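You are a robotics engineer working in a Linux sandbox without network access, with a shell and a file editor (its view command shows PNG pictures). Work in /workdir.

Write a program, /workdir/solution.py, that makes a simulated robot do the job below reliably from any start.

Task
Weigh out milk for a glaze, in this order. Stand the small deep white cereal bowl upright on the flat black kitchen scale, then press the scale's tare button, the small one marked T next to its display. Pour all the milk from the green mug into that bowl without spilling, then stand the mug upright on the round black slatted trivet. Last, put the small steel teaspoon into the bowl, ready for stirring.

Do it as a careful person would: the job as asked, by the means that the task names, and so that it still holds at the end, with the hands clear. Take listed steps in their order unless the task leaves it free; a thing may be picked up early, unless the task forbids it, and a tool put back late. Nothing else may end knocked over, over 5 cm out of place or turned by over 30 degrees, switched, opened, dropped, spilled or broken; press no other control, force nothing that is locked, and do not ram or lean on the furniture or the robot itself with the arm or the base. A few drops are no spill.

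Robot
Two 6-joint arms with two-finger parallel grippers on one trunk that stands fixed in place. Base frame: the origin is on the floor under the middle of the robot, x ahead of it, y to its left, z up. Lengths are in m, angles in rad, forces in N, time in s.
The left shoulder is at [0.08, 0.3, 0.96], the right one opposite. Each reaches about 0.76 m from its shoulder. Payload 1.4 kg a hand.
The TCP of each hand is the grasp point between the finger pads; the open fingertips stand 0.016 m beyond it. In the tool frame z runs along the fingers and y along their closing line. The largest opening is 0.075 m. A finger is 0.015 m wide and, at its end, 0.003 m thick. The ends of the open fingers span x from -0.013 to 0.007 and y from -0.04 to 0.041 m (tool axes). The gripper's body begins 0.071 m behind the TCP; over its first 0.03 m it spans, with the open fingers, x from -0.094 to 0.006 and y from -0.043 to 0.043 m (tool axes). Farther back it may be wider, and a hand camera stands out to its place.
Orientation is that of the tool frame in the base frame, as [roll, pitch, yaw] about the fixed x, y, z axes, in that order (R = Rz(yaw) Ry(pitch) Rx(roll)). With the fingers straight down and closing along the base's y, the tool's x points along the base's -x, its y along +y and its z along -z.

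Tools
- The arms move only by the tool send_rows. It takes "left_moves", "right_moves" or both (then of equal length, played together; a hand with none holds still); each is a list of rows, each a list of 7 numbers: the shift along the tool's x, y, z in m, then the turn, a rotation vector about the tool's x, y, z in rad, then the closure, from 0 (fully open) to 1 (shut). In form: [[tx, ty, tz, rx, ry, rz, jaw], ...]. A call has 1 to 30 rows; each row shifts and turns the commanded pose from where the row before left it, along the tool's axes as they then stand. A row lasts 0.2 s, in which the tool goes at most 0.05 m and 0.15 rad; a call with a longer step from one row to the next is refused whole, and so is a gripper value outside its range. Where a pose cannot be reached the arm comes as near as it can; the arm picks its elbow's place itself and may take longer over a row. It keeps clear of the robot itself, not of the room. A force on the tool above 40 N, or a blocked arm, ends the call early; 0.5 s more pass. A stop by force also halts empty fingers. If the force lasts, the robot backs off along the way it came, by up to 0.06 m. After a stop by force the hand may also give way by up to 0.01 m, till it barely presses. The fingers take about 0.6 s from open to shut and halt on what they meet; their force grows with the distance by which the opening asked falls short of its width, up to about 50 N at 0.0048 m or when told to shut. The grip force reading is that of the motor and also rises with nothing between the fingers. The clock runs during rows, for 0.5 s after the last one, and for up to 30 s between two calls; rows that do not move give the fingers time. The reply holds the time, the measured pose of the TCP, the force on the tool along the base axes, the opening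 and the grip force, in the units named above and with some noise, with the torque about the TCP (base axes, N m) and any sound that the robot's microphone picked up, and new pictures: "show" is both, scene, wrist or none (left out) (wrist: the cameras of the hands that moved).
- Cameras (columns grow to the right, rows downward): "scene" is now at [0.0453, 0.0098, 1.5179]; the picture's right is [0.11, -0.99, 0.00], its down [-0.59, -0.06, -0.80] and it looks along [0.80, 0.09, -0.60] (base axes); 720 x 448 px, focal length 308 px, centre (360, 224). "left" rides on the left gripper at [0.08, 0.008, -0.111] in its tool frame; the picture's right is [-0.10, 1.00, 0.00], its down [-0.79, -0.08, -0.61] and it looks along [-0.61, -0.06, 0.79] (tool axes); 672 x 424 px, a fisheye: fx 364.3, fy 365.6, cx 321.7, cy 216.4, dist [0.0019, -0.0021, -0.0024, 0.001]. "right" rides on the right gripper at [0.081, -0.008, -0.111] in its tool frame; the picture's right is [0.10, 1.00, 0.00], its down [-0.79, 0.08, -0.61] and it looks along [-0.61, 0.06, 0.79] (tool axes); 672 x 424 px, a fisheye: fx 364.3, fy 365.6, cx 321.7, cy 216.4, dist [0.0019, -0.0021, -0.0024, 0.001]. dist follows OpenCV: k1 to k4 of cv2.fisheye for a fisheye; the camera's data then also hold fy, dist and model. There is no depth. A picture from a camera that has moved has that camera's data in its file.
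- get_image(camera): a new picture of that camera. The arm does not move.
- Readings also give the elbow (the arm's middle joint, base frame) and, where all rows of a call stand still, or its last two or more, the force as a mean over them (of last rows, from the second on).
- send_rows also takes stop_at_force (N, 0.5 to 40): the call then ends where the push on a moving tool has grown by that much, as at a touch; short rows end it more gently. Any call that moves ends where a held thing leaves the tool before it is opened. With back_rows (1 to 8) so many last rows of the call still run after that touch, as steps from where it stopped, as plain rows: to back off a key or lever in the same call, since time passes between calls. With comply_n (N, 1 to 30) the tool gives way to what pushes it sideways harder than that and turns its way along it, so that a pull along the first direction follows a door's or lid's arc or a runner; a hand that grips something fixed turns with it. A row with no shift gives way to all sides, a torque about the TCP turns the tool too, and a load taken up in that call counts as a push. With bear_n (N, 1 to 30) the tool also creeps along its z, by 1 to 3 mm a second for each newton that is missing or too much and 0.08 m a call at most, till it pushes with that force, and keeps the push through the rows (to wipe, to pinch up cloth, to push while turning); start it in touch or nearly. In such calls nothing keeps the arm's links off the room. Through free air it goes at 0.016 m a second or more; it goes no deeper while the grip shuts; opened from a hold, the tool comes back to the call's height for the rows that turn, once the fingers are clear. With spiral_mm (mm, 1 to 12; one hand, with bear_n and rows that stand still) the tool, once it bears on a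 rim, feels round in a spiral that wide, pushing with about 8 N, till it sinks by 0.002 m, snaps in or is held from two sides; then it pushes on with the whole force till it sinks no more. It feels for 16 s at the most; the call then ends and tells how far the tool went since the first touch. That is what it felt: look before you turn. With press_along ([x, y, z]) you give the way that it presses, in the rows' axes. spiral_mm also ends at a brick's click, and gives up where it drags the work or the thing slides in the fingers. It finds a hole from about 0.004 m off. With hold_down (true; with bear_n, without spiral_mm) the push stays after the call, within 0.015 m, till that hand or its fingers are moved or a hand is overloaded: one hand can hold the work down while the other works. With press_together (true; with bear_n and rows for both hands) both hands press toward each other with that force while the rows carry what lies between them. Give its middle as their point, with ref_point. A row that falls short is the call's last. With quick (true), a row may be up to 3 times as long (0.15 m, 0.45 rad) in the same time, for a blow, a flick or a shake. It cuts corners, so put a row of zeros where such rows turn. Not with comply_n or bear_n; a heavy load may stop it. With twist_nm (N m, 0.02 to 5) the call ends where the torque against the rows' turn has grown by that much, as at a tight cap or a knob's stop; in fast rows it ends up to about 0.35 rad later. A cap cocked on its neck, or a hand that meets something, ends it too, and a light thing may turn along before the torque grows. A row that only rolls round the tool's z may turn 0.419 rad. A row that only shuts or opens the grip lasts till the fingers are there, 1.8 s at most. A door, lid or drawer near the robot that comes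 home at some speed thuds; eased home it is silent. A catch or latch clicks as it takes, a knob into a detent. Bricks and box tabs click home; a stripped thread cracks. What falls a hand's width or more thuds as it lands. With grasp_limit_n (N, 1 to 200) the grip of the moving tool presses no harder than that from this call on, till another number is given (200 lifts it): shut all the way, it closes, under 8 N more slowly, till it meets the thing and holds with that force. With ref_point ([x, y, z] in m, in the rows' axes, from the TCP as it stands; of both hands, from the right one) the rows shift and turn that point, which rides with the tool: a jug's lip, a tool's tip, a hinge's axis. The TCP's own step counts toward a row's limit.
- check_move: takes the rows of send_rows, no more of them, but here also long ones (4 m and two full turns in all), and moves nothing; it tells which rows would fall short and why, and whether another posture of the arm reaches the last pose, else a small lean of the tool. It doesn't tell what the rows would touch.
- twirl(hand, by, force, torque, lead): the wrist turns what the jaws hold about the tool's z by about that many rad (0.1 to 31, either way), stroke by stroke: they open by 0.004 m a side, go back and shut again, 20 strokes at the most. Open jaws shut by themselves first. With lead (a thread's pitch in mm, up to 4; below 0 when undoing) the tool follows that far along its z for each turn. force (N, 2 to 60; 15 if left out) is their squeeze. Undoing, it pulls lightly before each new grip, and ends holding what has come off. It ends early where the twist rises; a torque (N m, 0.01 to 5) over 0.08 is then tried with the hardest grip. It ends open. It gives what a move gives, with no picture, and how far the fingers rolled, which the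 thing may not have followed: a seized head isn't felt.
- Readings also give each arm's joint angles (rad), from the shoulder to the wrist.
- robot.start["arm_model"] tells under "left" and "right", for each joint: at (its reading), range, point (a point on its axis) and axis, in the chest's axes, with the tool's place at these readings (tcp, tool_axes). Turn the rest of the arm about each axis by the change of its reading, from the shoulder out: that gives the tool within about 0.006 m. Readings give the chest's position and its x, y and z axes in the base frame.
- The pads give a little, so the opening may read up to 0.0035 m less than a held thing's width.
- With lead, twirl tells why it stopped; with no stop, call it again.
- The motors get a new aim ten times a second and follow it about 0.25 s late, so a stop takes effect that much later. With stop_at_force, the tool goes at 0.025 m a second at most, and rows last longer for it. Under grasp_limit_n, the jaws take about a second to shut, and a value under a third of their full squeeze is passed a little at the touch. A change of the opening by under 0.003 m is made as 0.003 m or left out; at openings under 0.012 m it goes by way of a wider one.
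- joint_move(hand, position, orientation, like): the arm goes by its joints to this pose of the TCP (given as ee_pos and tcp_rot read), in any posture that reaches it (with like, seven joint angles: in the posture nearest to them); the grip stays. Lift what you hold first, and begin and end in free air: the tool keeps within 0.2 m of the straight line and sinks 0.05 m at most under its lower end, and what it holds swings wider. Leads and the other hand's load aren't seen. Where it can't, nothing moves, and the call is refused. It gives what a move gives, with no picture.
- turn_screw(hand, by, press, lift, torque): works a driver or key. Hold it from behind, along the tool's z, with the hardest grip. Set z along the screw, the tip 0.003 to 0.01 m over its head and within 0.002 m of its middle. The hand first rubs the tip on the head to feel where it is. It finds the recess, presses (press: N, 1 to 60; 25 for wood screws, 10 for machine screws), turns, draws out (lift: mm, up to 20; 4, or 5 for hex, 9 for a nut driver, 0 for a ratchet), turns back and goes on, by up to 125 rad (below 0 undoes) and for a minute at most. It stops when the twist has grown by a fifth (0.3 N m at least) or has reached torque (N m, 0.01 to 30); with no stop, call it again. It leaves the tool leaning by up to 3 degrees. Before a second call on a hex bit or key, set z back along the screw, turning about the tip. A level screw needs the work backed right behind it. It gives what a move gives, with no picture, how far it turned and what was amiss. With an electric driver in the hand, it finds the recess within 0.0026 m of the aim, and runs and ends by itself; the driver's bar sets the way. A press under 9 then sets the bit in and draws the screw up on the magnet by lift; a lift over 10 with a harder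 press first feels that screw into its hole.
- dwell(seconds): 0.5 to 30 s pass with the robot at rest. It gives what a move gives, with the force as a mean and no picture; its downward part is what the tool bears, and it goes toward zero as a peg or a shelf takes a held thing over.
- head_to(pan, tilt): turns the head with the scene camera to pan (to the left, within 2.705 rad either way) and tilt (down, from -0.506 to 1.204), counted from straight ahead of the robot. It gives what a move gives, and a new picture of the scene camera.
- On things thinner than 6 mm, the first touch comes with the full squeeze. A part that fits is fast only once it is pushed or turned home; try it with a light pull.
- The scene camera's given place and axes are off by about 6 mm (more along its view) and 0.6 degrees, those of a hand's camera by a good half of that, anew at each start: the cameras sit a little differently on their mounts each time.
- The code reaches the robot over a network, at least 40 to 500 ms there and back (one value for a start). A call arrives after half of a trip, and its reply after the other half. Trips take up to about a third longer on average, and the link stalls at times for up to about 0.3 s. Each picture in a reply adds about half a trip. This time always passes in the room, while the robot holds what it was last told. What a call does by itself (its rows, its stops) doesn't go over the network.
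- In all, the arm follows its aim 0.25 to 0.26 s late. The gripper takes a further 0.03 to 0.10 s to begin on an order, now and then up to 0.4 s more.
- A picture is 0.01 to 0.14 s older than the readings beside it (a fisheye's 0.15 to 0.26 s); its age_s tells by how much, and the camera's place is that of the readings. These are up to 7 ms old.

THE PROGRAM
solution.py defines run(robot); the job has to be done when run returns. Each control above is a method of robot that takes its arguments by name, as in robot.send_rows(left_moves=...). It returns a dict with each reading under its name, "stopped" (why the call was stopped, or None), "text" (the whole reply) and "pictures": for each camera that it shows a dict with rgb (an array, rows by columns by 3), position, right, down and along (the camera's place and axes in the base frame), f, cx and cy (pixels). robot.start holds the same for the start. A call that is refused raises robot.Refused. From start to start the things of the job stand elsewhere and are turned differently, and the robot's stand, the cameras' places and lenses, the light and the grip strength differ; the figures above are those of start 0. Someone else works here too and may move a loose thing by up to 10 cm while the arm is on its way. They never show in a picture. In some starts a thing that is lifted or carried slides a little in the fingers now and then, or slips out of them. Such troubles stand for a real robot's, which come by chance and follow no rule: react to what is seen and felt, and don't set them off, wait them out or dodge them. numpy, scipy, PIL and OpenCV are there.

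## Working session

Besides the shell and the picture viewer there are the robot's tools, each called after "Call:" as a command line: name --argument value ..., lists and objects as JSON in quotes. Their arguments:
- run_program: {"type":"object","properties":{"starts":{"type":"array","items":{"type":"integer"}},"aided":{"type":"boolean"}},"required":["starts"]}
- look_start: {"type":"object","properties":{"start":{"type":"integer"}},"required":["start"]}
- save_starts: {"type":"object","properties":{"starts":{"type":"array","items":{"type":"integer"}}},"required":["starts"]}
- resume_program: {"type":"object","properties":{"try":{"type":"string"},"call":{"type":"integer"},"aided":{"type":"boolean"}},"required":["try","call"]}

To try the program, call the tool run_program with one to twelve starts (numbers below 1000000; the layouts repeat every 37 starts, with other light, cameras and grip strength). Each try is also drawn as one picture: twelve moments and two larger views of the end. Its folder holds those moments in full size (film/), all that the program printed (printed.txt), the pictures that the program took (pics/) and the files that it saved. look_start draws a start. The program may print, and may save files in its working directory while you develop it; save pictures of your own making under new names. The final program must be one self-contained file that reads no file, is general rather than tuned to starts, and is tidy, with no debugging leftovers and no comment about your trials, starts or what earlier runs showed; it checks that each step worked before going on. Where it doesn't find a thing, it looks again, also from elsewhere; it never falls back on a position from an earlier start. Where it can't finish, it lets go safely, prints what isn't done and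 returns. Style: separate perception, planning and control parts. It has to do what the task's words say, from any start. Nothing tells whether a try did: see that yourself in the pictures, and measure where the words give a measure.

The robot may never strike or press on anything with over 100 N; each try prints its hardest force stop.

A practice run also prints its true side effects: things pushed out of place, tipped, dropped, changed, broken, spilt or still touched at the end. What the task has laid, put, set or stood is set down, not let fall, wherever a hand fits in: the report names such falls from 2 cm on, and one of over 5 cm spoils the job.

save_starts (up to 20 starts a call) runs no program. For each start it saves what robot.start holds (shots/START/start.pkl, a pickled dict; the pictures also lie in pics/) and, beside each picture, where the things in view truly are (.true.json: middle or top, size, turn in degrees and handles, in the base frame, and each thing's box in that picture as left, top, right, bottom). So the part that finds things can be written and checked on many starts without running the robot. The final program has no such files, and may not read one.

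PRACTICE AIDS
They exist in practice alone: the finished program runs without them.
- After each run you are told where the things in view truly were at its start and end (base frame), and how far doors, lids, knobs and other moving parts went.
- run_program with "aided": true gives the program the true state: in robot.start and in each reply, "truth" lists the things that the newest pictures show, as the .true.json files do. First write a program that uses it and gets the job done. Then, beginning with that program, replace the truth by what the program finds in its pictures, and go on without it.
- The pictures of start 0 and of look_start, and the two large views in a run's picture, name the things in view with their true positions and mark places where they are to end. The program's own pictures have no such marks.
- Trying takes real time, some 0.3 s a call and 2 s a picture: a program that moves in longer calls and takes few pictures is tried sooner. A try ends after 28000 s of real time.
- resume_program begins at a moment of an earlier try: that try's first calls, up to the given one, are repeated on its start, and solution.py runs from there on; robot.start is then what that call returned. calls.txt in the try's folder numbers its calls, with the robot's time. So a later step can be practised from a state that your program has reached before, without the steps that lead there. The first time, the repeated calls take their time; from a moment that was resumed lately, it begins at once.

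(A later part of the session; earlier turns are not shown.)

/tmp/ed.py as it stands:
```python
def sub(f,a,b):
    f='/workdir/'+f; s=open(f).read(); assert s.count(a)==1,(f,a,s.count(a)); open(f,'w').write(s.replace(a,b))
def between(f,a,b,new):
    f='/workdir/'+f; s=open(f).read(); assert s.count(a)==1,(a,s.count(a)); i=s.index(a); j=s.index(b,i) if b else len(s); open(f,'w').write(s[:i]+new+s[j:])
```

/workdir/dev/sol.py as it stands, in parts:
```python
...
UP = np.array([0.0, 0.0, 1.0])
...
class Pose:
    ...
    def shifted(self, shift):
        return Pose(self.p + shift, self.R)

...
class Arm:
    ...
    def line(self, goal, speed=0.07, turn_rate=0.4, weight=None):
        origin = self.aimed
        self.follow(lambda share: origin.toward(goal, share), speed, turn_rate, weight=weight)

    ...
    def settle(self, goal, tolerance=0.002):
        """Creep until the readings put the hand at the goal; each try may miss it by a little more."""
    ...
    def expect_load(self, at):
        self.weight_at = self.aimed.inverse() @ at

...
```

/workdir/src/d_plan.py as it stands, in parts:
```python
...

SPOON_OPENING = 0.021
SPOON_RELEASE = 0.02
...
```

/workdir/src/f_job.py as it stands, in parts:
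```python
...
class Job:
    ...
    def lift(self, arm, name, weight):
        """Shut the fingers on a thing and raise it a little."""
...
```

```bash
cd /workdir; cat src/e_ctl.py; cat dev/p_spoon.py; cat dev/build.sh; cat dev/pr.sh; cat dev/t_sp4.py
```

```text
# ======================================================================================
# Control
# ======================================================================================

class Link:
    """The robot, with its newest readings and the sounds heard so far."""

    def __init__(self, robot):
        self.robot, self.reply, self.sounds = robot, robot.start, []
        self.halted = False

    def call(self, tool, **arguments):
        try:
            reply = getattr(self.robot, tool)(**arguments)
        except self.robot.Refused as refusal:
            self.halted = True
            raise Setback(f"{tool} was refused: {refusal}") from refusal
        self.sounds.append(reply.get("heard") or "")
        self.reply = {**self.reply, **reply}
        if reply.get("stopped"):
            self.halted = True
            raise Setback(f"{tool} was stopped: {reply['stopped']}")


class Arm:
    """Moves one hand through true poses. The joints are soft and stick, so the command leads the
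    aim by the friction, by the sag under a load, and by whatever else the readings show."""

    FRICTION = rad([0.15, 0.8, 0.65, 0.5, 0.33, 0.33])
    SOFTNESS = 1 / np.array([80, 80, 80, 10, 10, 10])
    BENDING = np.array([0, -0.5, 1, -0.5, 0, 0])
    LEAST_BEND = 0.24
    ROW_TIME = 0.2
    HEAVY, LANDING = 2.5, 0.008

    def __init__(self, side, link, belief):
        self.side, self.link, self.belief = side, link, belief
        self.plan = Planner(side, belief)
        self.kinematics = self.plan.kinematics
        self.closure, self.opened = 0.0, FULL_OPENING
        self.weight, self.weight_at = 0.0, np.zeros(3)
        self.catch_up()

    def catch_up(self):
        """Start from the readings, as after a stop: the command is then where the joints would be without load."""
        self.aim = self.kinematics.solve(read_pose(self.link.reply, self.side))[0]
        self.weight = max(self.weight, 0.0)
        self.command = self.kinematics.pose(self.aim - self.weight * self.sag(self.aim))
        self.lead, self.bias = np.zeros(6), np.zeros(6)
        self.parked = False

    def lose_load(self):
        """Go on without a load that has left the fingers: the hand has then risen to its command."""
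        self.aim, self.weight = self.kinematics.solve(self.command)[0], 0.0
        self.lead, self.bias = np.zeros(6), np.zeros(6)

    def anchor(self):
        """Give the present command outright, so that rows again start from a known one."""
        self.link.call("joint_move", hand=self.side, position=self.command.p.tolist(),
                       orientation=Rotation.from_matrix(self.command.R).as_euler("xyz").tolist())

    @property
    def opening(self):
        return self.link.reply[self.side + "_opening"]

    @property
    def pose(self):
        """Where the hand truly is."""
        return self.belief.hand(self.side)

    @property
    def aimed(self):
        """Where the hand is meant to be."""
        return self.plan.pose_at(self.aim)

    def sag(self, q):
        """How far the joints give for each newton that the hand carries."""
        lever = self.kinematics.pose(q).R @ self.weight_at
        return self.SOFTNESS * (self.kinematics.jacobian(q).T @ np.r_[np.cross(lever, -UP), -UP])

    def weigh(self):
        """The load on the hand, reckoned from how far the joints hang from their aim. How the elbow
        is bent is left out, since that hardly moves the hand when the arm is stretched."""
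        patterns = np.column_stack([self.sag(self.aim), self.BENDING]) / self.FRICTION[:, None]
        hang = (read_joints(self.link.reply, self.side) - self.aim - self.bias) / self.FRICTION
        return float(np.clip(self.weight + np.linalg.lstsq(patterns, hang, rcond=None)[0][0], 2.2, 5.5))

    def rows_through(self, path, weight=None, rows_each=1):
        """Rows along a path of joint angles, over which the load made up for changes to `weight`."""
        rows = []
        weights = np.linspace(self.weight, self.weight if weight is None else weight, len(path) + 1)[1:]
        for q, self.weight in zip(path, weights):
            self.lead = np.clip(self.lead + 3 * (q - self.aim), -self.FRICTION, self.FRICTION)
            self.bias *= np.exp(-norm(q - self.aim) / 0.5)
            self.aim = q
            motors = q + self.lead + self.bias - self.weight * self.sag(q)
            motors += max(self.kinematics.straight + self.LEAST_BEND - motors[2], 0) * self.BENDING
            motors = np.clip(motors, *(self.kinematics.limits + [0.01, -0.01]).T)
            origin, goal = self.command, self.kinematics.pose(motors)
            twist = origin.twist_to(goal)
            count = rows_each + int(max(norm(twist[:3]) / 0.145, norm(twist[3:]) / 0.048))
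            for k in range(1, count + 1):
                target = origin.toward(goal, k / count)
                step = self.command.inverse() @ target
                rows.append([*step.p.tolist(), *turn_of(step.R).tolist(), self.closure])
                self.command = target
        return rows

    def send(self, rows, **options):
        for first in range(0, len(rows), 30):
            self.link.call("send_rows", **{self.side + "_moves": rows[first:first + 30]}, **options)

    def follow(self, pose_at, speed, turn_rate, in_joints=False, weight=None):
        """Follow a path, given as a function of the share done, with a gentle start and end. A heavy load
        comes to rest from above: after a rise it hangs so far under the command that it passes for blocked."""
        weight = self.weight if weight is None else weight
        as_pose = self.kinematics.pose if in_joints else (lambda pose: pose)
        probes = [as_pose(pose_at(share)) for share in np.linspace(0, 1, 9)]
        twists = np.array([a.twist_to(b) for a, b in zip(probes, probes[1:])])
        seconds = max(np.linalg.norm(twists[:, 3:], axis=1).sum() / speed,
                      np.linalg.norm(twists[:, :3], axis=1).sum() / turn_rate, abs(weight - self.weight) / 2.5)
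        count = int(np.ceil(seconds / self.ROW_TIME)) + 1
        pace = np.minimum(np.minimum(np.arange(count) + 0.7, np.arange(count)[::-1] + 0.7), 3.0)
        shares = np.cumsum(pace) / pace.sum()
        path, landing = [pose_at(share) for share in shares], []
        if weight > self.HEAVY and path[-1].p[2] > probes[-3].p[2] - 0.002:
            landing = [path[-1].shifted(share * self.LANDING * UP) for share in (0.85, 0.55, 0.25, 0.0)]
            path = [pose.shifted(share * self.LANDING * UP) for pose, share in zip(path, shares)]
        if not in_joints:
            path, landing = ([self.plan.joints(self.plan.pulled_in(pose))[0] for pose in part] for part in (path, landing))
        self.parked = False
        self.send(self.rows_through(path, weight) + self.rows_through(landing))

    def line(self, goal, speed=0.07, turn_rate=0.4, weight=None):
        origin = self.aimed
        self.follow(lambda share: origin.toward(goal, share), speed, turn_rate, weight=weight)

    def travel(self, goal, speed=0.17):
        """Go to a pose by the joints, round whatever stands in the way."""
        for stop in self.plan.route(self.aimed, goal, self.opening):
            origin, target = self.aim, self.plan.joints(stop)[0]
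            self.follow(lambda share: origin + share * (target - origin), speed, 3.3 * speed, in_joints=True)

    def carry(self, goal):
        """Go to a pose along straight lines, which keep the load level."""
        for stop in self.plan.route(self.aimed, goal, self.opening, level=True):
            self.line(stop, weight=self.weigh())

    def settle(self, goal, tolerance=0.002):
        """Creep until the readings put the hand at the goal; each try may miss it by a little more."""
        goal = self.plan.pulled_in(goal)
        for allowed in tolerance * np.array([1.0, 1.3, 2.0, 2.5]):
            twist = self.pose.twist_to(goal)
            if norm(twist[3:]) < allowed and norm(twist[:3]) < 12 * allowed:
                break
            target = self.plan.joints(goal)[0]
            J = self.kinematics.jacobian(target) * np.array([0.15] * 3 + [1.0] * 3)[:, None]
            error = np.linalg.solve(J.T @ J + 0.015 ** 2 * np.eye(6), J.T @ np.r_[0.15 * twist[:3], twist[3:]])
            reverse = (error * self.lead < 0) & (np.abs(error) > 0.003)
            self.bias = np.clip(self.bias + error - (target - self.aim), -self.FRICTION - 0.005, self.FRICTION + 0.005)
            self.lead = np.where(reverse, -0.4 * self.lead, self.lead)
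            self.send(self.rows_through([target], rows_each=3))

    def expect_load(self, at):
        self.weight_at = self.aimed.inverse() @ at

    def bear(self, weight):
        """Where the hand is, take up a light load; below 0 the hand presses down."""
        self.line(self.aimed, weight=weight)

    def grip(self, opening, force=200):
        self.closure = float(np.clip(1 - opening / FULL_OPENING, 0, 1))
        self.send([[0.0] * 6 + [self.closure]] * 2, grasp_limit_n=force)

    def open(self, opening):
        """Set the opening that the fingers come with, and go back to when they let go."""
        self.opened = opening
        self.grip(opening)

    def park(self):
        if not self.parked:
            self.travel(self.plan.parking())
            self.anchor()
            self.parked = True
Job.TRIES=3
def _sb(self):
    self.survey(*OUTLINED,"spoon"); arm=self.left
    arm.grip(0.0,7.5); say('EMPTY',mm(arm.opening)); arm.open(FULL_OPENING)
    self.view(arm,"scale",60); self.view(arm,"bowl",65,-15,-50); arm.park()
Job.stand_bowl=_sb
Job.press_tare=Job.pour_milk=Job.stand_mug=lambda self:None
#!/bin/bash
# usage: build.sh ['python config line']
cd /workdir; bash dev/mk.sh; python - "$1" <<'P'
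import sys
open('solution.py','w').write(open('dev/sol.py').read()+open('dev/hooks.py').read().replace('#CONFIG',sys.argv[1]))
P
python -m py_compile solution.py && python -m pyflakes dev/sol.py 2>/dev/null; true
#!/bin/bash
# compact view of a run's prints: pr.sh RUN [from [to]] (call numbers)
d=$(ls -d /workdir/runs/$1*|head -1); f=$d/trace.txt; [ -f $f ] || f=$d/printed.txt
python3 - $f ${2:-0} ${3:-9999} <<'P'
import sys,re
n=0
for l in open(sys.argv[1]):
    m=re.match(r'\[ *(\d+)',l); n=int(m.group(1)) if m else n
    if int(sys.argv[2])<=n<=int(sys.argv[3]) and 'stops so far' not in l:
        l=l.rstrip().replace("'","").replace(', ',' ')
        if ' | ' in l and 'locate' not in l:
            a,b=l.split(' | '); keep=[x for x in re.findall(r'\w+\*? \[[^]]*\](?: tilt)?(?: -?[\d.]+)?',b) if '*' in x or x.startswith('scale') or (x.startswith('mug') and 'right' in a)]
            l=a+' | '+' '.join(keep)
        elif 'locate' in l: l=l.split(' | ')[0]
        print(l[:170].replace('trivet:','t').replace('scale:','s').replace('bowl:','b').replace('mug:','m'))
P
from harn import *
import sys,glob,re,os
for d in sorted(glob.glob('/workdir/runs/*')):
    if len(sys.argv)>1 and not any(os.path.basename(d).startswith(a) for a in sys.argv[1:]): continue
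    f=d+'/trace.txt' if os.path.exists(d+'/trace.txt') else d+'/printed.txt'
    if not os.path.exists(f) or not os.path.exists(d+'/log.pkl'): continue
    txt=open(f).read(); ns=[int(x) for x in re.findall(r'\[ *(\d+) +\d+\] +lift left spoon',txt)]
    if not ns: continue
    L=pickle.load(open(d+'/log.pkl','rb')); off=int(re.search(r'\[ *(\d+)',txt).group(1))
    for n in ns:
        print(os.path.basename(d),n)
        for i in range(n-2,n+3):
            if i-off>=len(L): break
            nm,k,r=L[i-off]; s={t['name']:t for t in r.get('truth') or []}.get('teaspoon')
            if 'left_ee_pos' not in r: continue
            H=read_pose(r,'left')
            print('  ',i,nm[:4],len(k.get('left_moves',[])),mm(H.p).astype(int),'yz',dg(H.R[2,1]),mm(r['left_opening']),int(r['left_finger_force']),np.round(r['left_wrist_force']).astype(int),s and f"{s['centre']} {s['yaw']} tilt {s['tilt']} foot {s['foot_top_z']}")
```

```bash
cd /workdir; cp -r src dev/src_041; cd dev; python - <<'P'
from ed import *
import os
os.chdir('/workdir')
between('src/f_job.py','        arm.expect_load(grasp.p)\n','        self.lift(arm, "spoon", 0.0)','        arm.line(grasp.shifted(0.002 * UP), speed=0.015)\n')
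P
cd /workdir; grep -n "def take_spoon" -A18 src/f_job.py; cat dev/ed.py
```

```text
304:    def take_spoon(self):
305-        """The fingers come to rest on the table and shut gently at first, so as not to flip the spoon."""
306-        arm, belief = self.left, self.belief
307-        self.survey("spoon", "bowl")
308-        arm.travel(belief.thing("spoon") @ plan_spoon_grasp(arm.plan).shifted([0.04, 0, 0.045]))
309-        if not belief.locate(self.look(arm, fingers=True), "spoon", region_round(belief.thing("spoon").p, 0.075)):
310-            raise Setback("the spoon is not where it was")
311-        grasp = belief.thing("spoon") @ plan_spoon_grasp(arm.plan)
312-        arm.open(SPOON_OPENING)
313-        for height, speed in ((0.022, 0.05), (0.01, 0.015)):
314-            arm.line(grasp.shifted(height * UP), speed)
315-            arm.settle(grasp.shifted(height * UP))
316-        arm.line(grasp.shifted(0.002 * UP), speed=0.015)
317-        self.lift(arm, "spoon", 0.0)
318-
319-    def lay_spoon(self):
320-        arm = self.left
321-        if not self.holds(arm):
322-            if "spoon" in self.taken_from and self.spoon_lies_in_bowl():
def sub(f,a,b):
    f='/workdir/'+f; s=open(f).read(); assert s.count(a)==1,(f,a,s.count(a)); open(f,'w').write(s.replace(a,b))
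def between(f,a,b,new):
    f='/workdir/'+f; s=open(f).read(); assert s.count(a)==1,(a,s.count(a)); i=s.index(a); j=s.index(b,i) if b else len(s); open(f,'w').write(s[:i]+new+s[j:])
```

```bash
cd /workdir; sed -i 's/^SPOON_OPENING = 0.021/SPOON_OPENING = 0.023/' src/d_plan.py; dev/build.sh "$(cat dev/p_spoon.py)"; cat dev/hooks.py
```

```text
# ---------------- development hooks ----------------
import pickle, time, functools, traceback, os
NM={'scale':'kitchen scale','bowl':'cereal bowl','mug':'mug','trivet':'trivet','spoon':'teaspoon'}
import builtins
TRACE=[]
def print(*a):
    l=' '.join(map(str,a)); TRACE.append(l)
    if l.startswith(('Setback','Not done','Traceback')): builtins.print(f'[{REC.n}]',l)
def tpose(t):
    a=rad(t['yaw']); c=np.array([*t['centre'][:2],t['foot_top_z'][0]])
    return upright(c-(0.019*heading(a) if t['name']=='mug' else 0),a)
def mm(v): return (np.asarray(v)*1000).round(1).tolist()
def dg(v): return np.degrees(v).round(1).tolist()
def pack(r):
    r=dict(r); r['pictures']={c:{**p,'rgb':cv2.imencode('.png',p['rgb'])[1]} for c,p in r.get('pictures',{}).items()}; return r
class Rec:
    def __init__(s,robot,base=0): s._r=robot; s.base=base; s.start=robot.start; s.Refused=robot.Refused; s.log=[('start',{},pack(robot.start))]; s.truth={t['name']:t for t in robot.start.get('truth') or []}; s.fresh=s.truth; s.t=0
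    @property
    def n(s): return s.base+len(s.log)-1
    def __getattr__(s,n):
        def f(**k):
            try: r=getattr(s._r,n)(**k)
            except s.Refused as e:
                s.log.append(('refused',k,{'text':str(e)})); raise
            s.log.append((n,k,pack(r))); s.fresh={t['name']:t for t in r.get('truth') or []}; s.truth.update(s.fresh); s.t=r.get('t',s.t)
            for l in r['text'].split('\n'):
                if not l.startswith(('t:','left_','right_','chest','head','left joints','right joints')) and n not in('get_image','head_to'): print(f'      #{s.n}>',l[:160])
            return r
        return f
    def save(s): pickle.dump(s.log,open('log.pkl','wb'))
REC=None; DEPTH=[0]; OVER=True
def say(*a): print(f'[{REC.n:3d} {REC.t:5.0f}]'+' '*DEPTH[0],*a)
def show(v):
    if isinstance(v,Arm): return v.side
    if isinstance(v,Pose): return f'{mm(v.p)}'
    if callable(v): return 'f'
    if isinstance(v,np.ndarray): return str(v.round(3).tolist())
    return str(v)
def trace(cls,name,after=None):
    f=getattr(cls,name)
    @functools.wraps(f)
    def g(self,*a,**k):
        say(name,*map(show,a)); DEPTH[0]+=1
        try:
            r=f(self,*a,**k)
            if after: say('->',after(self,r,*a))
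            return r
        finally: DEPTH[0]-=1
    setattr(cls,name,g)
def errs(B):
    o=[]
    for n in NM:
        t=REC.fresh.get(NM[n])
        if B.knows(n) and t:
            P=B.thing(n)
            if n in B.carrier:
                c=P@{'bowl':[0,0,.034],'mug':[.019,0,.0475],'spoon':[0,0,.007]}[n]; o.append(f'{n}* {mm(c-t["centre"])} tilt {dg(P.tilt)}')
            else:
                T=tpose(t); o.append(f'{n} {mm((P.p-T.p)[:2])}'+(f' {dg(wrap(P.yaw-T.yaw))}' if n in('scale','mug','spoon') else ''))
    return ' '.join(o)
def overlay(B,pic):
    if not OVER: return
    im=pic.rgb[...,::-1].astype(np.uint8).copy(); im[pic.free<.5]=im[pic.free<.5]//4*3
    pts=[]
    for n in OUTLINED:
        if B.knows(n): pts+=[o.seen(pic.camera,P)[0] for o,P in B.curves(pic,n)]
    if B.knows('spoon'): pts.append(pic.camera.project(B.thing('spoon')@(SPOON*[1,0,1])))
    if B.knows('mug'): pts.append(pic.camera.project(B.thing('mug')@MUG_HANDLE))
    if pic.source!='scene': pts+=[o.seen(pic.camera,P)[0][::2] for o,P in B.curves(pic,'fingers')]
    for u in np.vstack(pts) if pts else []: cv2.circle(im,tuple(np.round(np.clip(u,-1e4,1e4)).astype(int).tolist()),1,(0,0,255),-1)
    cv2.putText(im,f'{REC.n} {pic.source}',(5,18),0,.6,(255,255,0),2)
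    cv2.imwrite(f'ov_{REC.n:03d}.jpg',im,[1,90])
_update=Belief.update
def update(self,pic):
    h=self.hand(pic.source) if pic.source!='scene' else None
    s=_update(self,pic); overlay(self,pic)
    say(pic.source,{k:round(float(v),2) for k,v in s.items() if v is not None},*(['hand',mm(self.hand(pic.source).p-h.p),dg(norm(h.twist_to(self.hand(pic.source))[:3]))] if h else []),'|',errs(self))
    return s
Belief.update=update
_locate=Belief.locate
def locate(self,pic,name,region):
    r=_locate(self,pic,name,region); overlay(self,pic)
    x=''
    if r: P=self.thing(name); x=f'{mm(P.p)} {dg(P.yaw)} '+('%.2f'%(spoon_scores(self,pic,P.p[None],np.array([P.yaw]))[0] if name=='spoon' else self.support(pic,name)))
    say('locate',name,r,x,'|',errs(self) if r else ''); return r
Belief.locate=locate
def spy(name,fmt):
    f=globals()[name]
    def g(*a,**k):
        t0=time.process_time(); r=f(*a,**k); x=fmt(r,*a)
        if x is not None: say(name,x,'(%.1fs)'%(time.process_time()-t0))
        return r
    globals()[name]=g
pit=lambda P:dg(np.arcsin(-P.R[2,2]))
spy('steel_in_bowl',lambda r,*a:str(r))
spy('display_width',lambda r,*a:str(r))
spy('handle_yaw',lambda r,v:f'{r and dg(r)} max {v.max():.1f} at {dg(HANDLE_YAWS[np.argmax(v)])}')
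spy('plan_bowl_grasp',lambda r,*a:f'pitch {pit(r)}')
spy('plan_press',lambda r,*a:f'{r[0]} pitch {pit(r[1])}')
spy('plan_mug_turn',lambda r,p,*a:f'pitch {pit(r[0])} at {mm(r[0].p)} turn {dg(wrap(r[1].yaw-p.belief.thing("mug").yaw))} move {mm(r[1].p-p.belief.thing("mug").p)}')
spy('plan_set_down',lambda r,p,n,s:f'pitch {pit(r)} lean {dg((r@p.belief.in_hand(n)).tilt)} slide {mm(p.belief.slide(n))}')
spy('plan_spoon_grasp',lambda r,p:f'pitch {pit(r)} near finger up {dg(np.arcsin((lambda y:-np.sign(y[0])*y[2])((p.belief.thing("spoon")@r).R[:,1])))} lean {dg(np.arcsin(r.R[2,0]))}')
spy('plan_spoon_rest',lambda r,p:f'pitch {pit(r)} slope {dg(np.arcsin(-(r@p.belief.in_hand("spoon")).R[2,0]))}')
for n in ['survey','view','find_handle','set_down','withdraw','turn_mug','take_mug','take_spoon','recover','put_all_back','put_all_down']: trace(Job,n)
trace(Job,'reach_for',lambda s,r,arm,name,grasp,o:f'pitch {pit(grasp)} off {mm((s.belief.thing(name)@grasp).inverse()@arm.pose.p)} {dg(norm(arm.pose.twist_to(s.belief.thing(name)@grasp)[:3]))}')
_lift=Job.lift
def lift(self,arm,name,w,**k):
    if name=='spoon':
        P=self.belief.thing('spoon'); t=REC.truth.get('teaspoon')
        say('tip in spoon frame',mm(P.inverse()@(arm.pose@[0.002,0,0.0175])),'force',self.link.reply['left_wrist_force'],t and t['tilt'])
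    _lift(self,arm,name,w,**k)
    t=REC.truth.get(NM[name]); say('true',t and (t['tilt'],t['foot_top_z'][0]))
Job.lift=lift
trace(Job,'lift',lambda s,r,arm,*a:f'opening {mm(arm.opening)} weight {arm.weight:.1f}')
_follow=Arm.follow
def follow(self,*a,**k):
    _follow(self,*a,**k); e=self.aimed.twist_to(self.pose)
    if norm(e[3:])>.008: say('lag',self.side,mm(e[3:]),dg(read_joints(self.link.reply,self.side)-self.aim),'lead',dg(self.lead+self.bias))
Arm.follow=follow
_grip=Arm.grip
def grip(self,o,force=200):
    _grip(self,o,force)
    if o<.07 and abs(self.opening-o)>.002: say('grip',mm(o),'->',mm(self.opening))
Arm.grip=grip
STEPS=['begin','stand_bowl','press_tare','pour_milk','stand_mug','lay_spoon']
def checkpoint(self,n):
    B=self.belief
    st=dict(mean=B.mean,cov=B.cov,anchor={k:(v.p,v.R) for k,v in B.anchor.items()},carrier=B.carrier,last=B.last_joints,reply={k:v for k,v in self.link.reply.items() if k!='pictures'},
        job={k:v for k,v in self.__dict__.items() if isinstance(v,(int,float,bool,str))},taken={k:(v.p,v.R) for k,v in self.taken_from.items()},
        arms=[{k:((v.p,v.R) if isinstance(v,Pose) else v) for k,v in a.__dict__.items() if k not in('link','belief','plan','kinematics')} for a in self.arms])
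    pickle.dump(st,open(f'ck_{REC.n:03d}_{n}.pkl','wb')); say('=====',n); self.step_name=n
for n in STEPS:
    def mk(n):
        f=getattr(Job,n)
        def g(self):
            checkpoint(self,n); return f(self)
        setattr(Job,n,g)
    mk(n)
_take_mug=Job.take_mug
def take_mug(self):
    _take_mug(self); checkpoint(self,self.step_name)
Job.take_mug=take_mug
_Pour=Pour.__init__
def pinit(self,*a):
    t0=time.process_time(); _Pour(self,*a); say('Pour margin',mm(self.margin),'short',self.short,'lip',dg(self.lip),'ways',dg(self.ways),'(%.1fs)'%(time.process_time()-t0))
Pour.__init__=pinit
RESUME=None; UNTIL=None
#CONFIG
class Until(Exception): pass
def run(robot):
    global REC
    t0=time.process_time()
    if RESUME:
        st=pickle.load(open(RESUME,'rb')); nm=os.path.basename(RESUME)[:-4].split('_',2); REC=Rec(robot,int(nm[1])); REC.start={**st['reply'],**robot.start}
        job=Job(REC); B=job.belief; B.mean,B.cov,B.carrier,B.last_joints=st['mean'],st['cov'],st['carrier'],st['last']; B.anchor={k:Pose(*v) for k,v in st['anchor'].items()}
        job.__dict__.update(st['job']); job.taken_from={k:Pose(*v) for k,v in st['taken'].items()}
        for a,d in zip(job.arms,st['arms']): a.__dict__.update({k:(Pose(*v) if k=='command' else v) for k,v in d.items()})
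        for n in STEPS[:STEPS.index(nm[2])]: setattr(job,n,lambda:None)
    else:
        REC=Rec(robot); job=Job(REC)
    if UNTIL:
        for n in STEPS[STEPS.index(UNTIL)+1:]: setattr(job,n,lambda:None)
    try: job.do()
    except Exception: print(traceback.format_exc())
    finally: REC.save()
    say('cpu %.0f'%(time.process_time()-t0)); open('trace.txt','w').write('\n'.join(TRACE)+'\n'); builtins.print(TRACE[-1])
```

Call:
run_program --starts '[36,28,14,15,22,10]' --aided true

```text
start 36: the program ran to its end; ended at 79 s after 41 calls; force stops 0; side effects: none; picture: runs/042_start36/film.png
truly, at the start (base frame, m): cereal bowl middle [0.738, 0.218, 0.914], turned -15.0 degrees; kitchen scale middle [0.73, -0.006, 0.889], turned -90.0 degrees; kitchen scale tare button middle [0.644, -0.061, 0.899], slid to -0.0 (shut 0.0, open 0.002); mug middle [0.824, -0.231, 0.927], turned 10.0 degrees; trivet middle [0.65, -0.336, 0.889], turned 0.0 degrees; teaspoon middle [0.611, 0.185, 0.887], turned -93.0 degrees
truly, at the end (base frame, m): cereal bowl middle [0.738, 0.218, 0.914], turned -15.0 degrees; kitchen scale middle [0.73, -0.006, 0.889], turned -90.0 degrees; kitchen scale tare button middle [0.644, -0.061, 0.899], slid to -0.0 (shut 0.0, open 0.002); mug middle [0.824, -0.231, 0.927], turned 10.0 degrees; trivet middle [0.65, -0.336, 0.889], turned 0.0 degrees; teaspoon middle [0.758, 0.243, 0.928], turned -119.0 degrees
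truly, parts that move: kitchen scale tare button slides from 0 (shut) to 2 (open) mm: -0 at the start, -0 to -0 on the way, -0 at the end; cutlery drawer slides from 0 (shut) to 400 (open) mm: 0 at the start, 0 to 0 on the way, 0 at the end
[ 41    79] cpu 9

start 28: the program ran to its end; ended at 81 s after 41 calls; force stops 0; side effects: none; picture: runs/042_start28/film.png
truly, at the start (base frame, m): cereal bowl middle [0.633, 0.361, 0.914], turned 32.0 degrees; kitchen scale middle [0.699, 0.082, 0.889], turned -86.0 degrees; kitchen scale tare button middle [0.617, 0.021, 0.899], slid to -0.0 (shut 0.0, open 0.002); mug middle [0.531, -0.083, 0.927], turned 165.0 degrees; trivet middle [0.572, -0.266, 0.889], turned -69.0 degrees; teaspoon middle [0.551, 0.139, 0.887], turned 93.0 degrees
truly, at the end (base frame, m): cereal bowl middle [0.633, 0.361, 0.914], turned 32.0 degrees; kitchen scale middle [0.699, 0.082, 0.889], turned -86.0 degrees; mug middle [0.531, -0.083, 0.927], turned 165.0 degrees; trivet middle [0.572, -0.266, 0.889], turned -69.0 degrees; teaspoon middle [0.653, 0.393, 0.93], turned -123.0 degrees
truly, parts that move: kitchen scale tare button slides from 0 (shut) to 2 (open) mm: -0 at the start, -0 to -0 on the way, -0 at the end; cutlery drawer slides from 0 (shut) to 400 (open) mm: 0 at the start, 0 to 0 on the way, 0 at the end
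[ 41    81] cpu 7

start 14: the program ran to its end; ended at 99 s after 42 calls; force stops 0; side effects: none; picture: runs/042_start14/film.png
truly, at the start (base frame, m): cereal bowl middle [0.627, 0.37, 0.914], turned -12.0 degrees; kitchen scale middle [0.674, 0.14, 0.889], turned -95.0 degrees; kitchen scale tare button middle [0.584, 0.092, 0.899], slid to -0.0 (shut 0.0, open 0.002); mug middle [0.732, -0.111, 0.927], turned 12.0 degrees; trivet middle [0.551, -0.23, 0.889], turned 0.0 degrees; teaspoon middle [0.491, 0.18, 0.887], turned 90.0 degrees
truly, at the end (base frame, m): cereal bowl middle [0.627, 0.37, 0.914], turned -12.0 degrees; kitchen scale middle [0.674, 0.14, 0.889], turned -95.0 degrees; kitchen scale tare button middle [0.584, 0.092, 0.899], slid to -0.0 (shut 0.0, open 0.002); mug middle [0.732, -0.111, 0.927], turned 12.0 degrees; trivet middle [0.551, -0.23, 0.889], turned 0.0 degrees; teaspoon middle [0.643, 0.398, 0.928], turned -123.0 degrees
truly, parts that move: kitchen scale tare button slides from 0 (shut) to 2 (open) mm: -0 at the start, -0 to -0 on the way, -0 at the end; cutlery drawer slides from 0 (shut) to 400 (open) mm: 0 at the start, 0 to 0 on the way, 0 at the end
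[ 42    99] cpu 7

start 15: the program ran to its end; ended at 77 s after 41 calls; force stops 0; side effects: none; picture: runs/042_start15/film.png
truly, at the start (base frame, m): cereal bowl middle [0.589, 0.373, 0.914], turned -85.0 degrees; kitchen scale middle [0.673, 0.108, 0.889], turned -111.0 degrees; kitchen scale tare button middle [0.573, 0.087, 0.899], slid to -0.0 (shut 0.0, open 0.002); mug middle [0.712, -0.076, 0.927], turned 4.0 degrees; trivet middle [0.598, -0.255, 0.889], turned 30.0 degrees; teaspoon middle [0.49, 0.18, 0.887], turned 90.0 degrees
truly, at the end (base frame, m): cereal bowl middle [0.589, 0.373, 0.914], turned -85.0 degrees; kitchen scale middle [0.673, 0.108, 0.889], turned -111.0 degrees; kitchen scale tare button middle [0.573, 0.087, 0.899], slid to -0.0 (shut 0.0, open 0.002); mug middle [0.712, -0.076, 0.927], turned 4.0 degrees; trivet middle [0.598, -0.255, 0.889], turned 30.0 degrees; teaspoon middle [0.612, 0.346, 0.929], turned 125.0 degrees
truly, parts that move: kitchen scale tare button slides from 0 (shut) to 2 (open) mm: -0 at the start, -0 to -0 on the way, -0 at the end; cutlery drawer slides from 0 (shut) to 400 (open) mm: 0 at the start, 0 to 0 on the way, 0 at the end
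[ 41    76] cpu 7

start 22: the program ran to its end; ended at 74 s after 41 calls; force stops 0; side effects: none; picture: runs/042_start22/film.png
truly, at the start (base frame, m): cereal bowl middle [0.601, 0.35, 0.914], turned -114.0 degrees; kitchen scale middle [0.636, 0.05, 0.889], turned -90.0 degrees; kitchen scale tare button middle [0.55, -0.005, 0.899], slid to -0.0 (shut 0.0, open 0.002); mug middle [0.665, -0.116, 0.927], turned 11.0 degrees; trivet middle [0.63, -0.282, 0.889], turned -90.0 degrees; teaspoon middle [0.496, 0.13, 0.887], turned 90.0 degrees
truly, at the end (base frame, m): cereal bowl middle [0.601, 0.35, 0.914], turned -114.0 degrees; kitchen scale middle [0.636, 0.05, 0.889], turned -90.0 degrees; kitchen scale tare button middle [0.55, -0.005, 0.899], slid to -0.0 (shut 0.0, open 0.002); mug middle [0.665, -0.116, 0.927], turned 11.0 degrees; trivet middle [0.63, -0.282, 0.889], turned -90.0 degrees; teaspoon middle [0.624, 0.327, 0.928], turned 137.0 degrees
truly, parts that move: kitchen scale tare button slides from 0 (shut) to 2 (open) mm: -0 at the start, -0 to -0 on the way, -0 at the end; cutlery drawer slides from 0 (shut) to 400 (open) mm: 0 at the start, 0 to 0 on the way, 0 at the end
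[ 41    74] cpu 6

start 10: the program ran to its end; ended at 104 s after 54 calls; force stops 0; side effects: none; picture: runs/042_start10/film.png
truly, at the start (base frame, m): cereal bowl middle [0.569, 0.382, 0.914], turned 48.0 degrees; kitchen scale middle [0.638, 0.1, 0.889], turned -90.0 degrees; kitchen scale tare button middle [0.552, 0.045, 0.899], slid to -0.0 (shut 0.0, open 0.002); mug middle [0.734, -0.15, 0.927], turned -153.0 degrees; trivet middle [0.551, -0.22, 0.889], turned 3.0 degrees; teaspoon middle [0.498, 0.18, 0.887], turned 90.0 degrees
truly, at the end (base frame, m): cereal bowl middle [0.642, 0.333, 0.914], turned 48.0 degrees; kitchen scale middle [0.638, 0.1, 0.889], turned -90.0 degrees; kitchen scale tare button middle [0.552, 0.045, 0.899], slid to -0.0 (shut 0.0, open 0.002); mug middle [0.734, -0.15, 0.927], turned -153.0 degrees; trivet middle [0.551, -0.22, 0.889], turned 3.0 degrees; teaspoon middle [0.67, 0.308, 0.929], turned 134.0 degrees
truly, parts that move: kitchen scale tare button slides from 0 (shut) to 2 (open) mm: -0 at the start, -0 to -0 on the way, -0 at the end; cutlery drawer slides from 0 (shut) to 400 (open) mm: 0 at the start, 0 to 0 on the way, 0 at the end
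[11] Setback: the bowl is not where it was.
[ 54   104] cpu 8
```

```bash
cd /workdir/dev; export OMP_NUM_THREADS=1; python t_sp4.py 042; for s in 36 28 14 15 22 10; do grep -h -E "tip in spoon|plan_spoon|steel|opening" ../runs/042_start$s/trace.txt | cut -c1-150; echo; done
```

```text
042_start10 36
   34 send 3 [498 176 911] yz 2.7 23.1 0 [-2  1 -2] [0.498, 0.18, 0.887] 90.0 tilt 0 foot [0.88, 0.894]
   35 send 3 [498 176 907] yz 2.7 23.1 0 [ 6 -3  0] [0.498, 0.18, 0.887] 90.0 tilt 0 foot [0.88, 0.894]
   36 send 4 [499 175 899] yz 2.7 23.1 0 [ 4 -2  0] [0.498, 0.18, 0.887] 90.0 tilt 0 foot [0.88, 0.894]
   37 send 2 [497 176 897] yz 2.7 4.8 51 [-2  2  0] [0.499, 0.18, 0.887] 90.0 tilt 8 foot [0.878, 0.896]
   38 send 9 [502 174 939] yz 5.1 4.8 51 [-7  4 -2] [0.505, 0.178, 0.929] 90.0 tilt 5 foot [0.919, 0.939]
042_start14 23
   21 send 3 [495 180 905] yz 0.4 23.4 0 [-3  2 -3] [0.491, 0.18, 0.887] 90.0 tilt 0 foot [0.88, 0.894]
   22 send 3 [494 183 907] yz 0.5 23.4 0 [10 -5  0] [0.491, 0.18, 0.887] 90.0 tilt 0 foot [0.88, 0.894]
   23 send 4 [491 184 899] yz -0.1 23.4 0 [ 9 -3  1] [0.491, 0.18, 0.887] 90.0 tilt 0 foot [0.88, 0.894]
   24 send 2 [491 184 899] yz -0.1 5.0 52 [ 6 -2  1] [0.491, 0.18, 0.887] 89.0 tilt 1 foot [0.88, 0.894]
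   25 send 9 [493 184 939] yz 2.9 5.0 52 [ 6 -2  0] [0.493, 0.179, 0.928] 89.0 tilt 3 foot [0.918, 0.937]
042_start15 22
   20 send 3 [489 188 900] yz -3.1 22.6 0 [ 0  1 -2] [0.49, 0.18, 0.887] 90.0 tilt 0 foot [0.88, 0.894]
   21 send 3 [490 189 902] yz -2.4 22.6 0 [-1  0 -2] [0.49, 0.18, 0.887] 90.0 tilt 0 foot [0.88, 0.894]
   22 send 4 [491 188 896] yz -1.8 22.6 0 [11 -4  1] [0.49, 0.18, 0.887] 90.0 tilt 0 foot [0.88, 0.894]
   23 send 2 [490 189 896] yz -2.1 4.7 53 [0 0 0] [0.49, 0.18, 0.888] 88.0 tilt 15 foot [0.876, 0.899]
   24 send 9 [491 189 933] yz 0.4 4.7 52 [ 1  0 -1] [0.491, 0.18, 0.925] 88.0 tilt 12 foot [0.913, 0.937]
042_start22 23
   21 send 3 [499 122 920] yz 6.1 23.6 0 [10 -6  1] [0.496, 0.13, 0.887] 90.0 tilt 0 foot [0.88, 0.894]
   22 send 5 [500 122 907] yz 5.4 23.6 0 [-7  4  0] [0.496, 0.13, 0.887] 90.0 tilt 0 foot [0.88, 0.894]
   23 send 4 [502 123 903] yz 5.8 23.4 0 [10 -6  4] [0.496, 0.13, 0.887] 90.0 tilt 0 foot [0.88, 0.894]
   24 send 2 [500 122 903] yz 5.5 5.0 57 [ 6 -4  3] [0.497, 0.13, 0.887] 91.0 tilt 5 foot [0.879, 0.895]
   25 send 9 [501 123 938] yz 8.3 5.0 57 [ 5 -3  0] [0.499, 0.129, 0.922] 91.0 tilt 3 foot [0.912, 0.931]
042_start28 23
   21 send 3 [545 149 913] yz 13.2 22.7 0 [ 5 -3  2] [0.551, 0.139, 0.887] 93.0 tilt 0 foot [0.88, 0.894]
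   22 send 6 [547 147 902] yz 11.4 22.7 0 [-4  1  0] [0.551, 0.139, 0.887] 93.0 tilt 0 foot [0.88, 0.894]
   23 send 4 [548 147 899] yz 11.8 22.7 0 [-1  0  4] [0.551, 0.139, 0.887] 93.0 tilt 0 foot [0.88, 0.894]
   24 send 2 [549 146 898] yz 12.2 4.7 59 [0 0 4] [0.55, 0.139, 0.887] 89.0 tilt 0 foot [0.88, 0.894]
   25 send 9 [541 150 926] yz 13.9 4.7 60 [11 -5  1] [0.541, 0.142, 0.914] 89.0 tilt 2 foot [0.905, 0.923]
042_start36 23
   21 send 3 [606 181 916] yz -9.8 23.0 0 [-7  1 -1] [0.61, 0.185, 0.887] -93.0 tilt 0 foot [0.88, 0.894]
   22 send 6 [606 182 902] yz -9.6 23.0 0 [ 2  0 -1] [0.61, 0.185, 0.887] -93.0 tilt 0 foot [0.88, 0.894]
   23 send 4 [607 181 901] yz -10.3 23.0 0 [8 0 4] [0.61, 0.185, 0.887] -93.0 tilt 0 foot [0.88, 0.894]
   24 send 2 [607 181 901] yz -10.3 4.8 50 [2 0 2] [0.608, 0.185, 0.887] -89.0 tilt 9 foot [0.878, 0.897]
   25 send 9 [599 182 927] yz -9.5 4.8 50 [-1  0 -3] [0.6, 0.187, 0.912] -89.0 tilt 8 foot [0.902, 0.921]
[ 14    30]  plan_spoon_grasp pitch 73.1 near finger up -12.0 lean 11.7 (0.1s)
[ 16    34]  plan_spoon_grasp pitch 73.1 near finger up -12.0 lean 11.7 (0.1s)
[ 23    44]   tip in spoon frame [9.2, 3.5, 12.4] force [7.5, 0.0, 4.4] 0
[ 25    48]   -> opening 4.8 weight 0.0
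[ 25    48] plan_spoon_rest pitch 30.0 slope 53.0 (2.8s)
[ 39    74] steel_in_bowl 0.0364963503649635 (0.0s)

[ 15    31]  plan_spoon_grasp pitch 73.1 near finger up -12.0 lean 11.7 (0.1s)
[ 17    36]  plan_spoon_grasp pitch 73.1 near finger up -12.0 lean 11.7 (0.1s)
[ 23    45]   tip in spoon frame [11.0, -2.9, 8.7] force [-1.0, 0.2, 4.5] 0
[ 25    49]   -> opening 4.7 weight 0.0
[ 25    49] plan_spoon_rest pitch 48.0 slope 38.2 (0.7s)
[ 39    76] steel_in_bowl 0.04050849065553553 (0.0s)

[ 15    36]  plan_spoon_grasp pitch 78.0 near finger up -0.0 lean 12.0 (0.0s)
[ 17    42]  plan_spoon_grasp pitch 78.0 near finger up -0.0 lean 12.0 (0.0s)
[ 23    54]   tip in spoon frame [11.7, -1.0, 6.8] force [9.4, -3.0, 1.1] 0
[ 25    58]   -> opening 5.0 weight 0.0
[ 25    58] plan_spoon_rest pitch 54.0 slope 37.6 (0.5s)
[ 40    93] steel_in_bowl 0.039814200398142006 (0.0s)

[ 14    30]  plan_spoon_grasp pitch 77.4 near finger up -4.0 lean 12.0 (0.0s)
[ 16    35]  plan_spoon_grasp pitch 78.0 near finger up -0.0 lean 12.0 (0.0s)
[ 22    44]   tip in spoon frame [10.1, -3.5, 6.3] force [10.6, -3.7, 0.8] 0
[ 24    48]   -> opening 4.7 weight 0.0
[ 24    48] plan_spoon_rest pitch 48.0 slope 37.5 (0.6s)
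[ 39    71] steel_in_bowl 0.09748696064485537 (0.0s)

[ 14    29]  plan_spoon_grasp pitch 77.4 near finger up -4.0 lean 12.0 (0.0s)
[ 16    34]  plan_spoon_grasp pitch 77.4 near finger up -4.0 lean 12.0 (0.0s)
[ 23    45]   tip in spoon frame [10.9, -3.6, 8.2] force [9.6, -5.9, 4.1] 0
[ 25    48]   -> opening 5.0 weight 0.0
[ 25    48] plan_spoon_rest pitch 54.0 slope 37.5 (0.5s)
[ 39    69] steel_in_bowl 0.09564887667077449 (0.0s)

[ 27    55]  plan_spoon_grasp pitch 77.4 near finger up 4.0 lean 12.0 (0.0s)
[ 29    60]  plan_spoon_grasp pitch 78.0 near finger up -0.0 lean 12.0 (0.0s)
[ 36    72]   tip in spoon frame [9.2, -3.0, 6.1] force [4.0, -1.7, 0.3] 0
[ 38    76]   -> opening 4.8 weight 0.0
[ 38    76] plan_spoon_rest pitch 54.0 slope 37.5 (0.5s)
[ 52    99] steel_in_bowl 0.10882548108825481 (0.0s)
```

```bash
cd /workdir/dev; python - <<'P'
from ed import *
between('src/f_job.py','        for height, speed in ((0.022, 0.05), (0.01, 0.015)):','        self.lift(arm, "spoon", 0.0)','''        for height, speed in ((0.022, 0.05), (0.01, 0.015), (0.002, 0.015)):
            arm.line(grasp.shifted(height * UP), speed)
            arm.settle(grasp.shifted(height * UP))
''')
sub('src/f_job.py','''        """The fingers come to rest on the table and shut gently at first, so as not to flip the spoon."""\n''','''        """Take the spoon by its neck, which arches clear of the table."""\n''')
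P
cd ..; grep -l "===== stand_mug" runs/*/trace.txt runs/*/printed.txt 2>/dev/null | head -40; for d in runs/03[3-6]*; do echo $d; grep -h display_width $d/trace.txt 2>/dev/null; done; cat dev/mont.py; ls runs/036_start1/pics | head -8
```

```text
runs/033_start14/trace.txt
runs/033_start2/trace.txt
runs/033_start30/trace.txt
runs/033_start32/trace.txt
runs/036_start1/trace.txt
runs/036_start3/trace.txt
runs/036_start32/trace.txt
runs/015_start7/printed.txt
runs/018_start0/printed.txt
runs/018_start19/printed.txt
runs/027_start19/printed.txt
runs/028_start14/printed.txt
runs/028_start19/printed.txt
runs/028_start30/printed.txt
runs/033_start14
[ 47    96] display_width 0.48000000000000004 (0.0s)
[134   287] display_width 0.78 (0.0s)
runs/033_start2
[ 46    95] display_width 0.48000000000000004 (0.0s)
[138   297] display_width 0.79 (0.0s)
runs/033_start30
[ 52    91] display_width 0.4700000000000001 (0.0s)
[117   208] display_width 0.78 (0.0s)
runs/033_start32
[ 55    90] display_width 0.78 (0.0s)
[ 76   126] display_width 0.48000000000000004 (0.0s)
[150   239] display_width 0.77 (0.0s)
runs/034_start32
runs/035_start30
runs/036_start1
[ 46    88] display_width 0.48000000000000004 (0.0s)
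[148   302] display_width 0.78 (0.0s)
runs/036_start3
[ 48    91] display_width 0.4700000000000001 (0.0s)
[109   212] display_width 0.79 (0.0s)
runs/036_start32
[ 45    81] display_width 0.4700000000000001 (0.0s)
[ 89   160] display_width 0.78 (0.0s)
runs/036_start36
import sys,cv2,numpy as np
def mont(files,out,cols=2,scale=1,crop=None):
    ims=[cv2.imread(f) for f in files]
    if crop: ims=[i[crop[1]:crop[3],crop[0]:crop[2]] for i in ims]
    ims=[cv2.resize(i,None,fx=scale,fy=scale,interpolation=cv2.INTER_CUBIC if scale>1 else cv2.INTER_AREA) for i in ims]
    h=max(i.shape[0] for i in ims);w=max(i.shape[1] for i in ims)
    rows=(len(ims)+cols-1)//cols
    M=np.zeros((rows*h,cols*w,3),np.uint8)
    for k,i in enumerate(ims):
        i=i.copy(); cv2.putText(i,'/'.join(files[k].split('/')[-3:]).replace('pics/','').replace('.png',''),(3,12),0,0.45,(0,255,255),1)
        M[k//cols*h:k//cols*h+i.shape[0],k%cols*w:k%cols*w+i.shape[1]]=i
    cv2.imwrite(out,M)
if __name__=='__main__':
    mont(sys.argv[4:],sys.argv[1],int(sys.argv[2]),float(sys.argv[3]))
000_left.json
000_left.png
000_right.json
000_right.png
000_scene.json
000_scene.png
006_scene.json
006_scene.png
```

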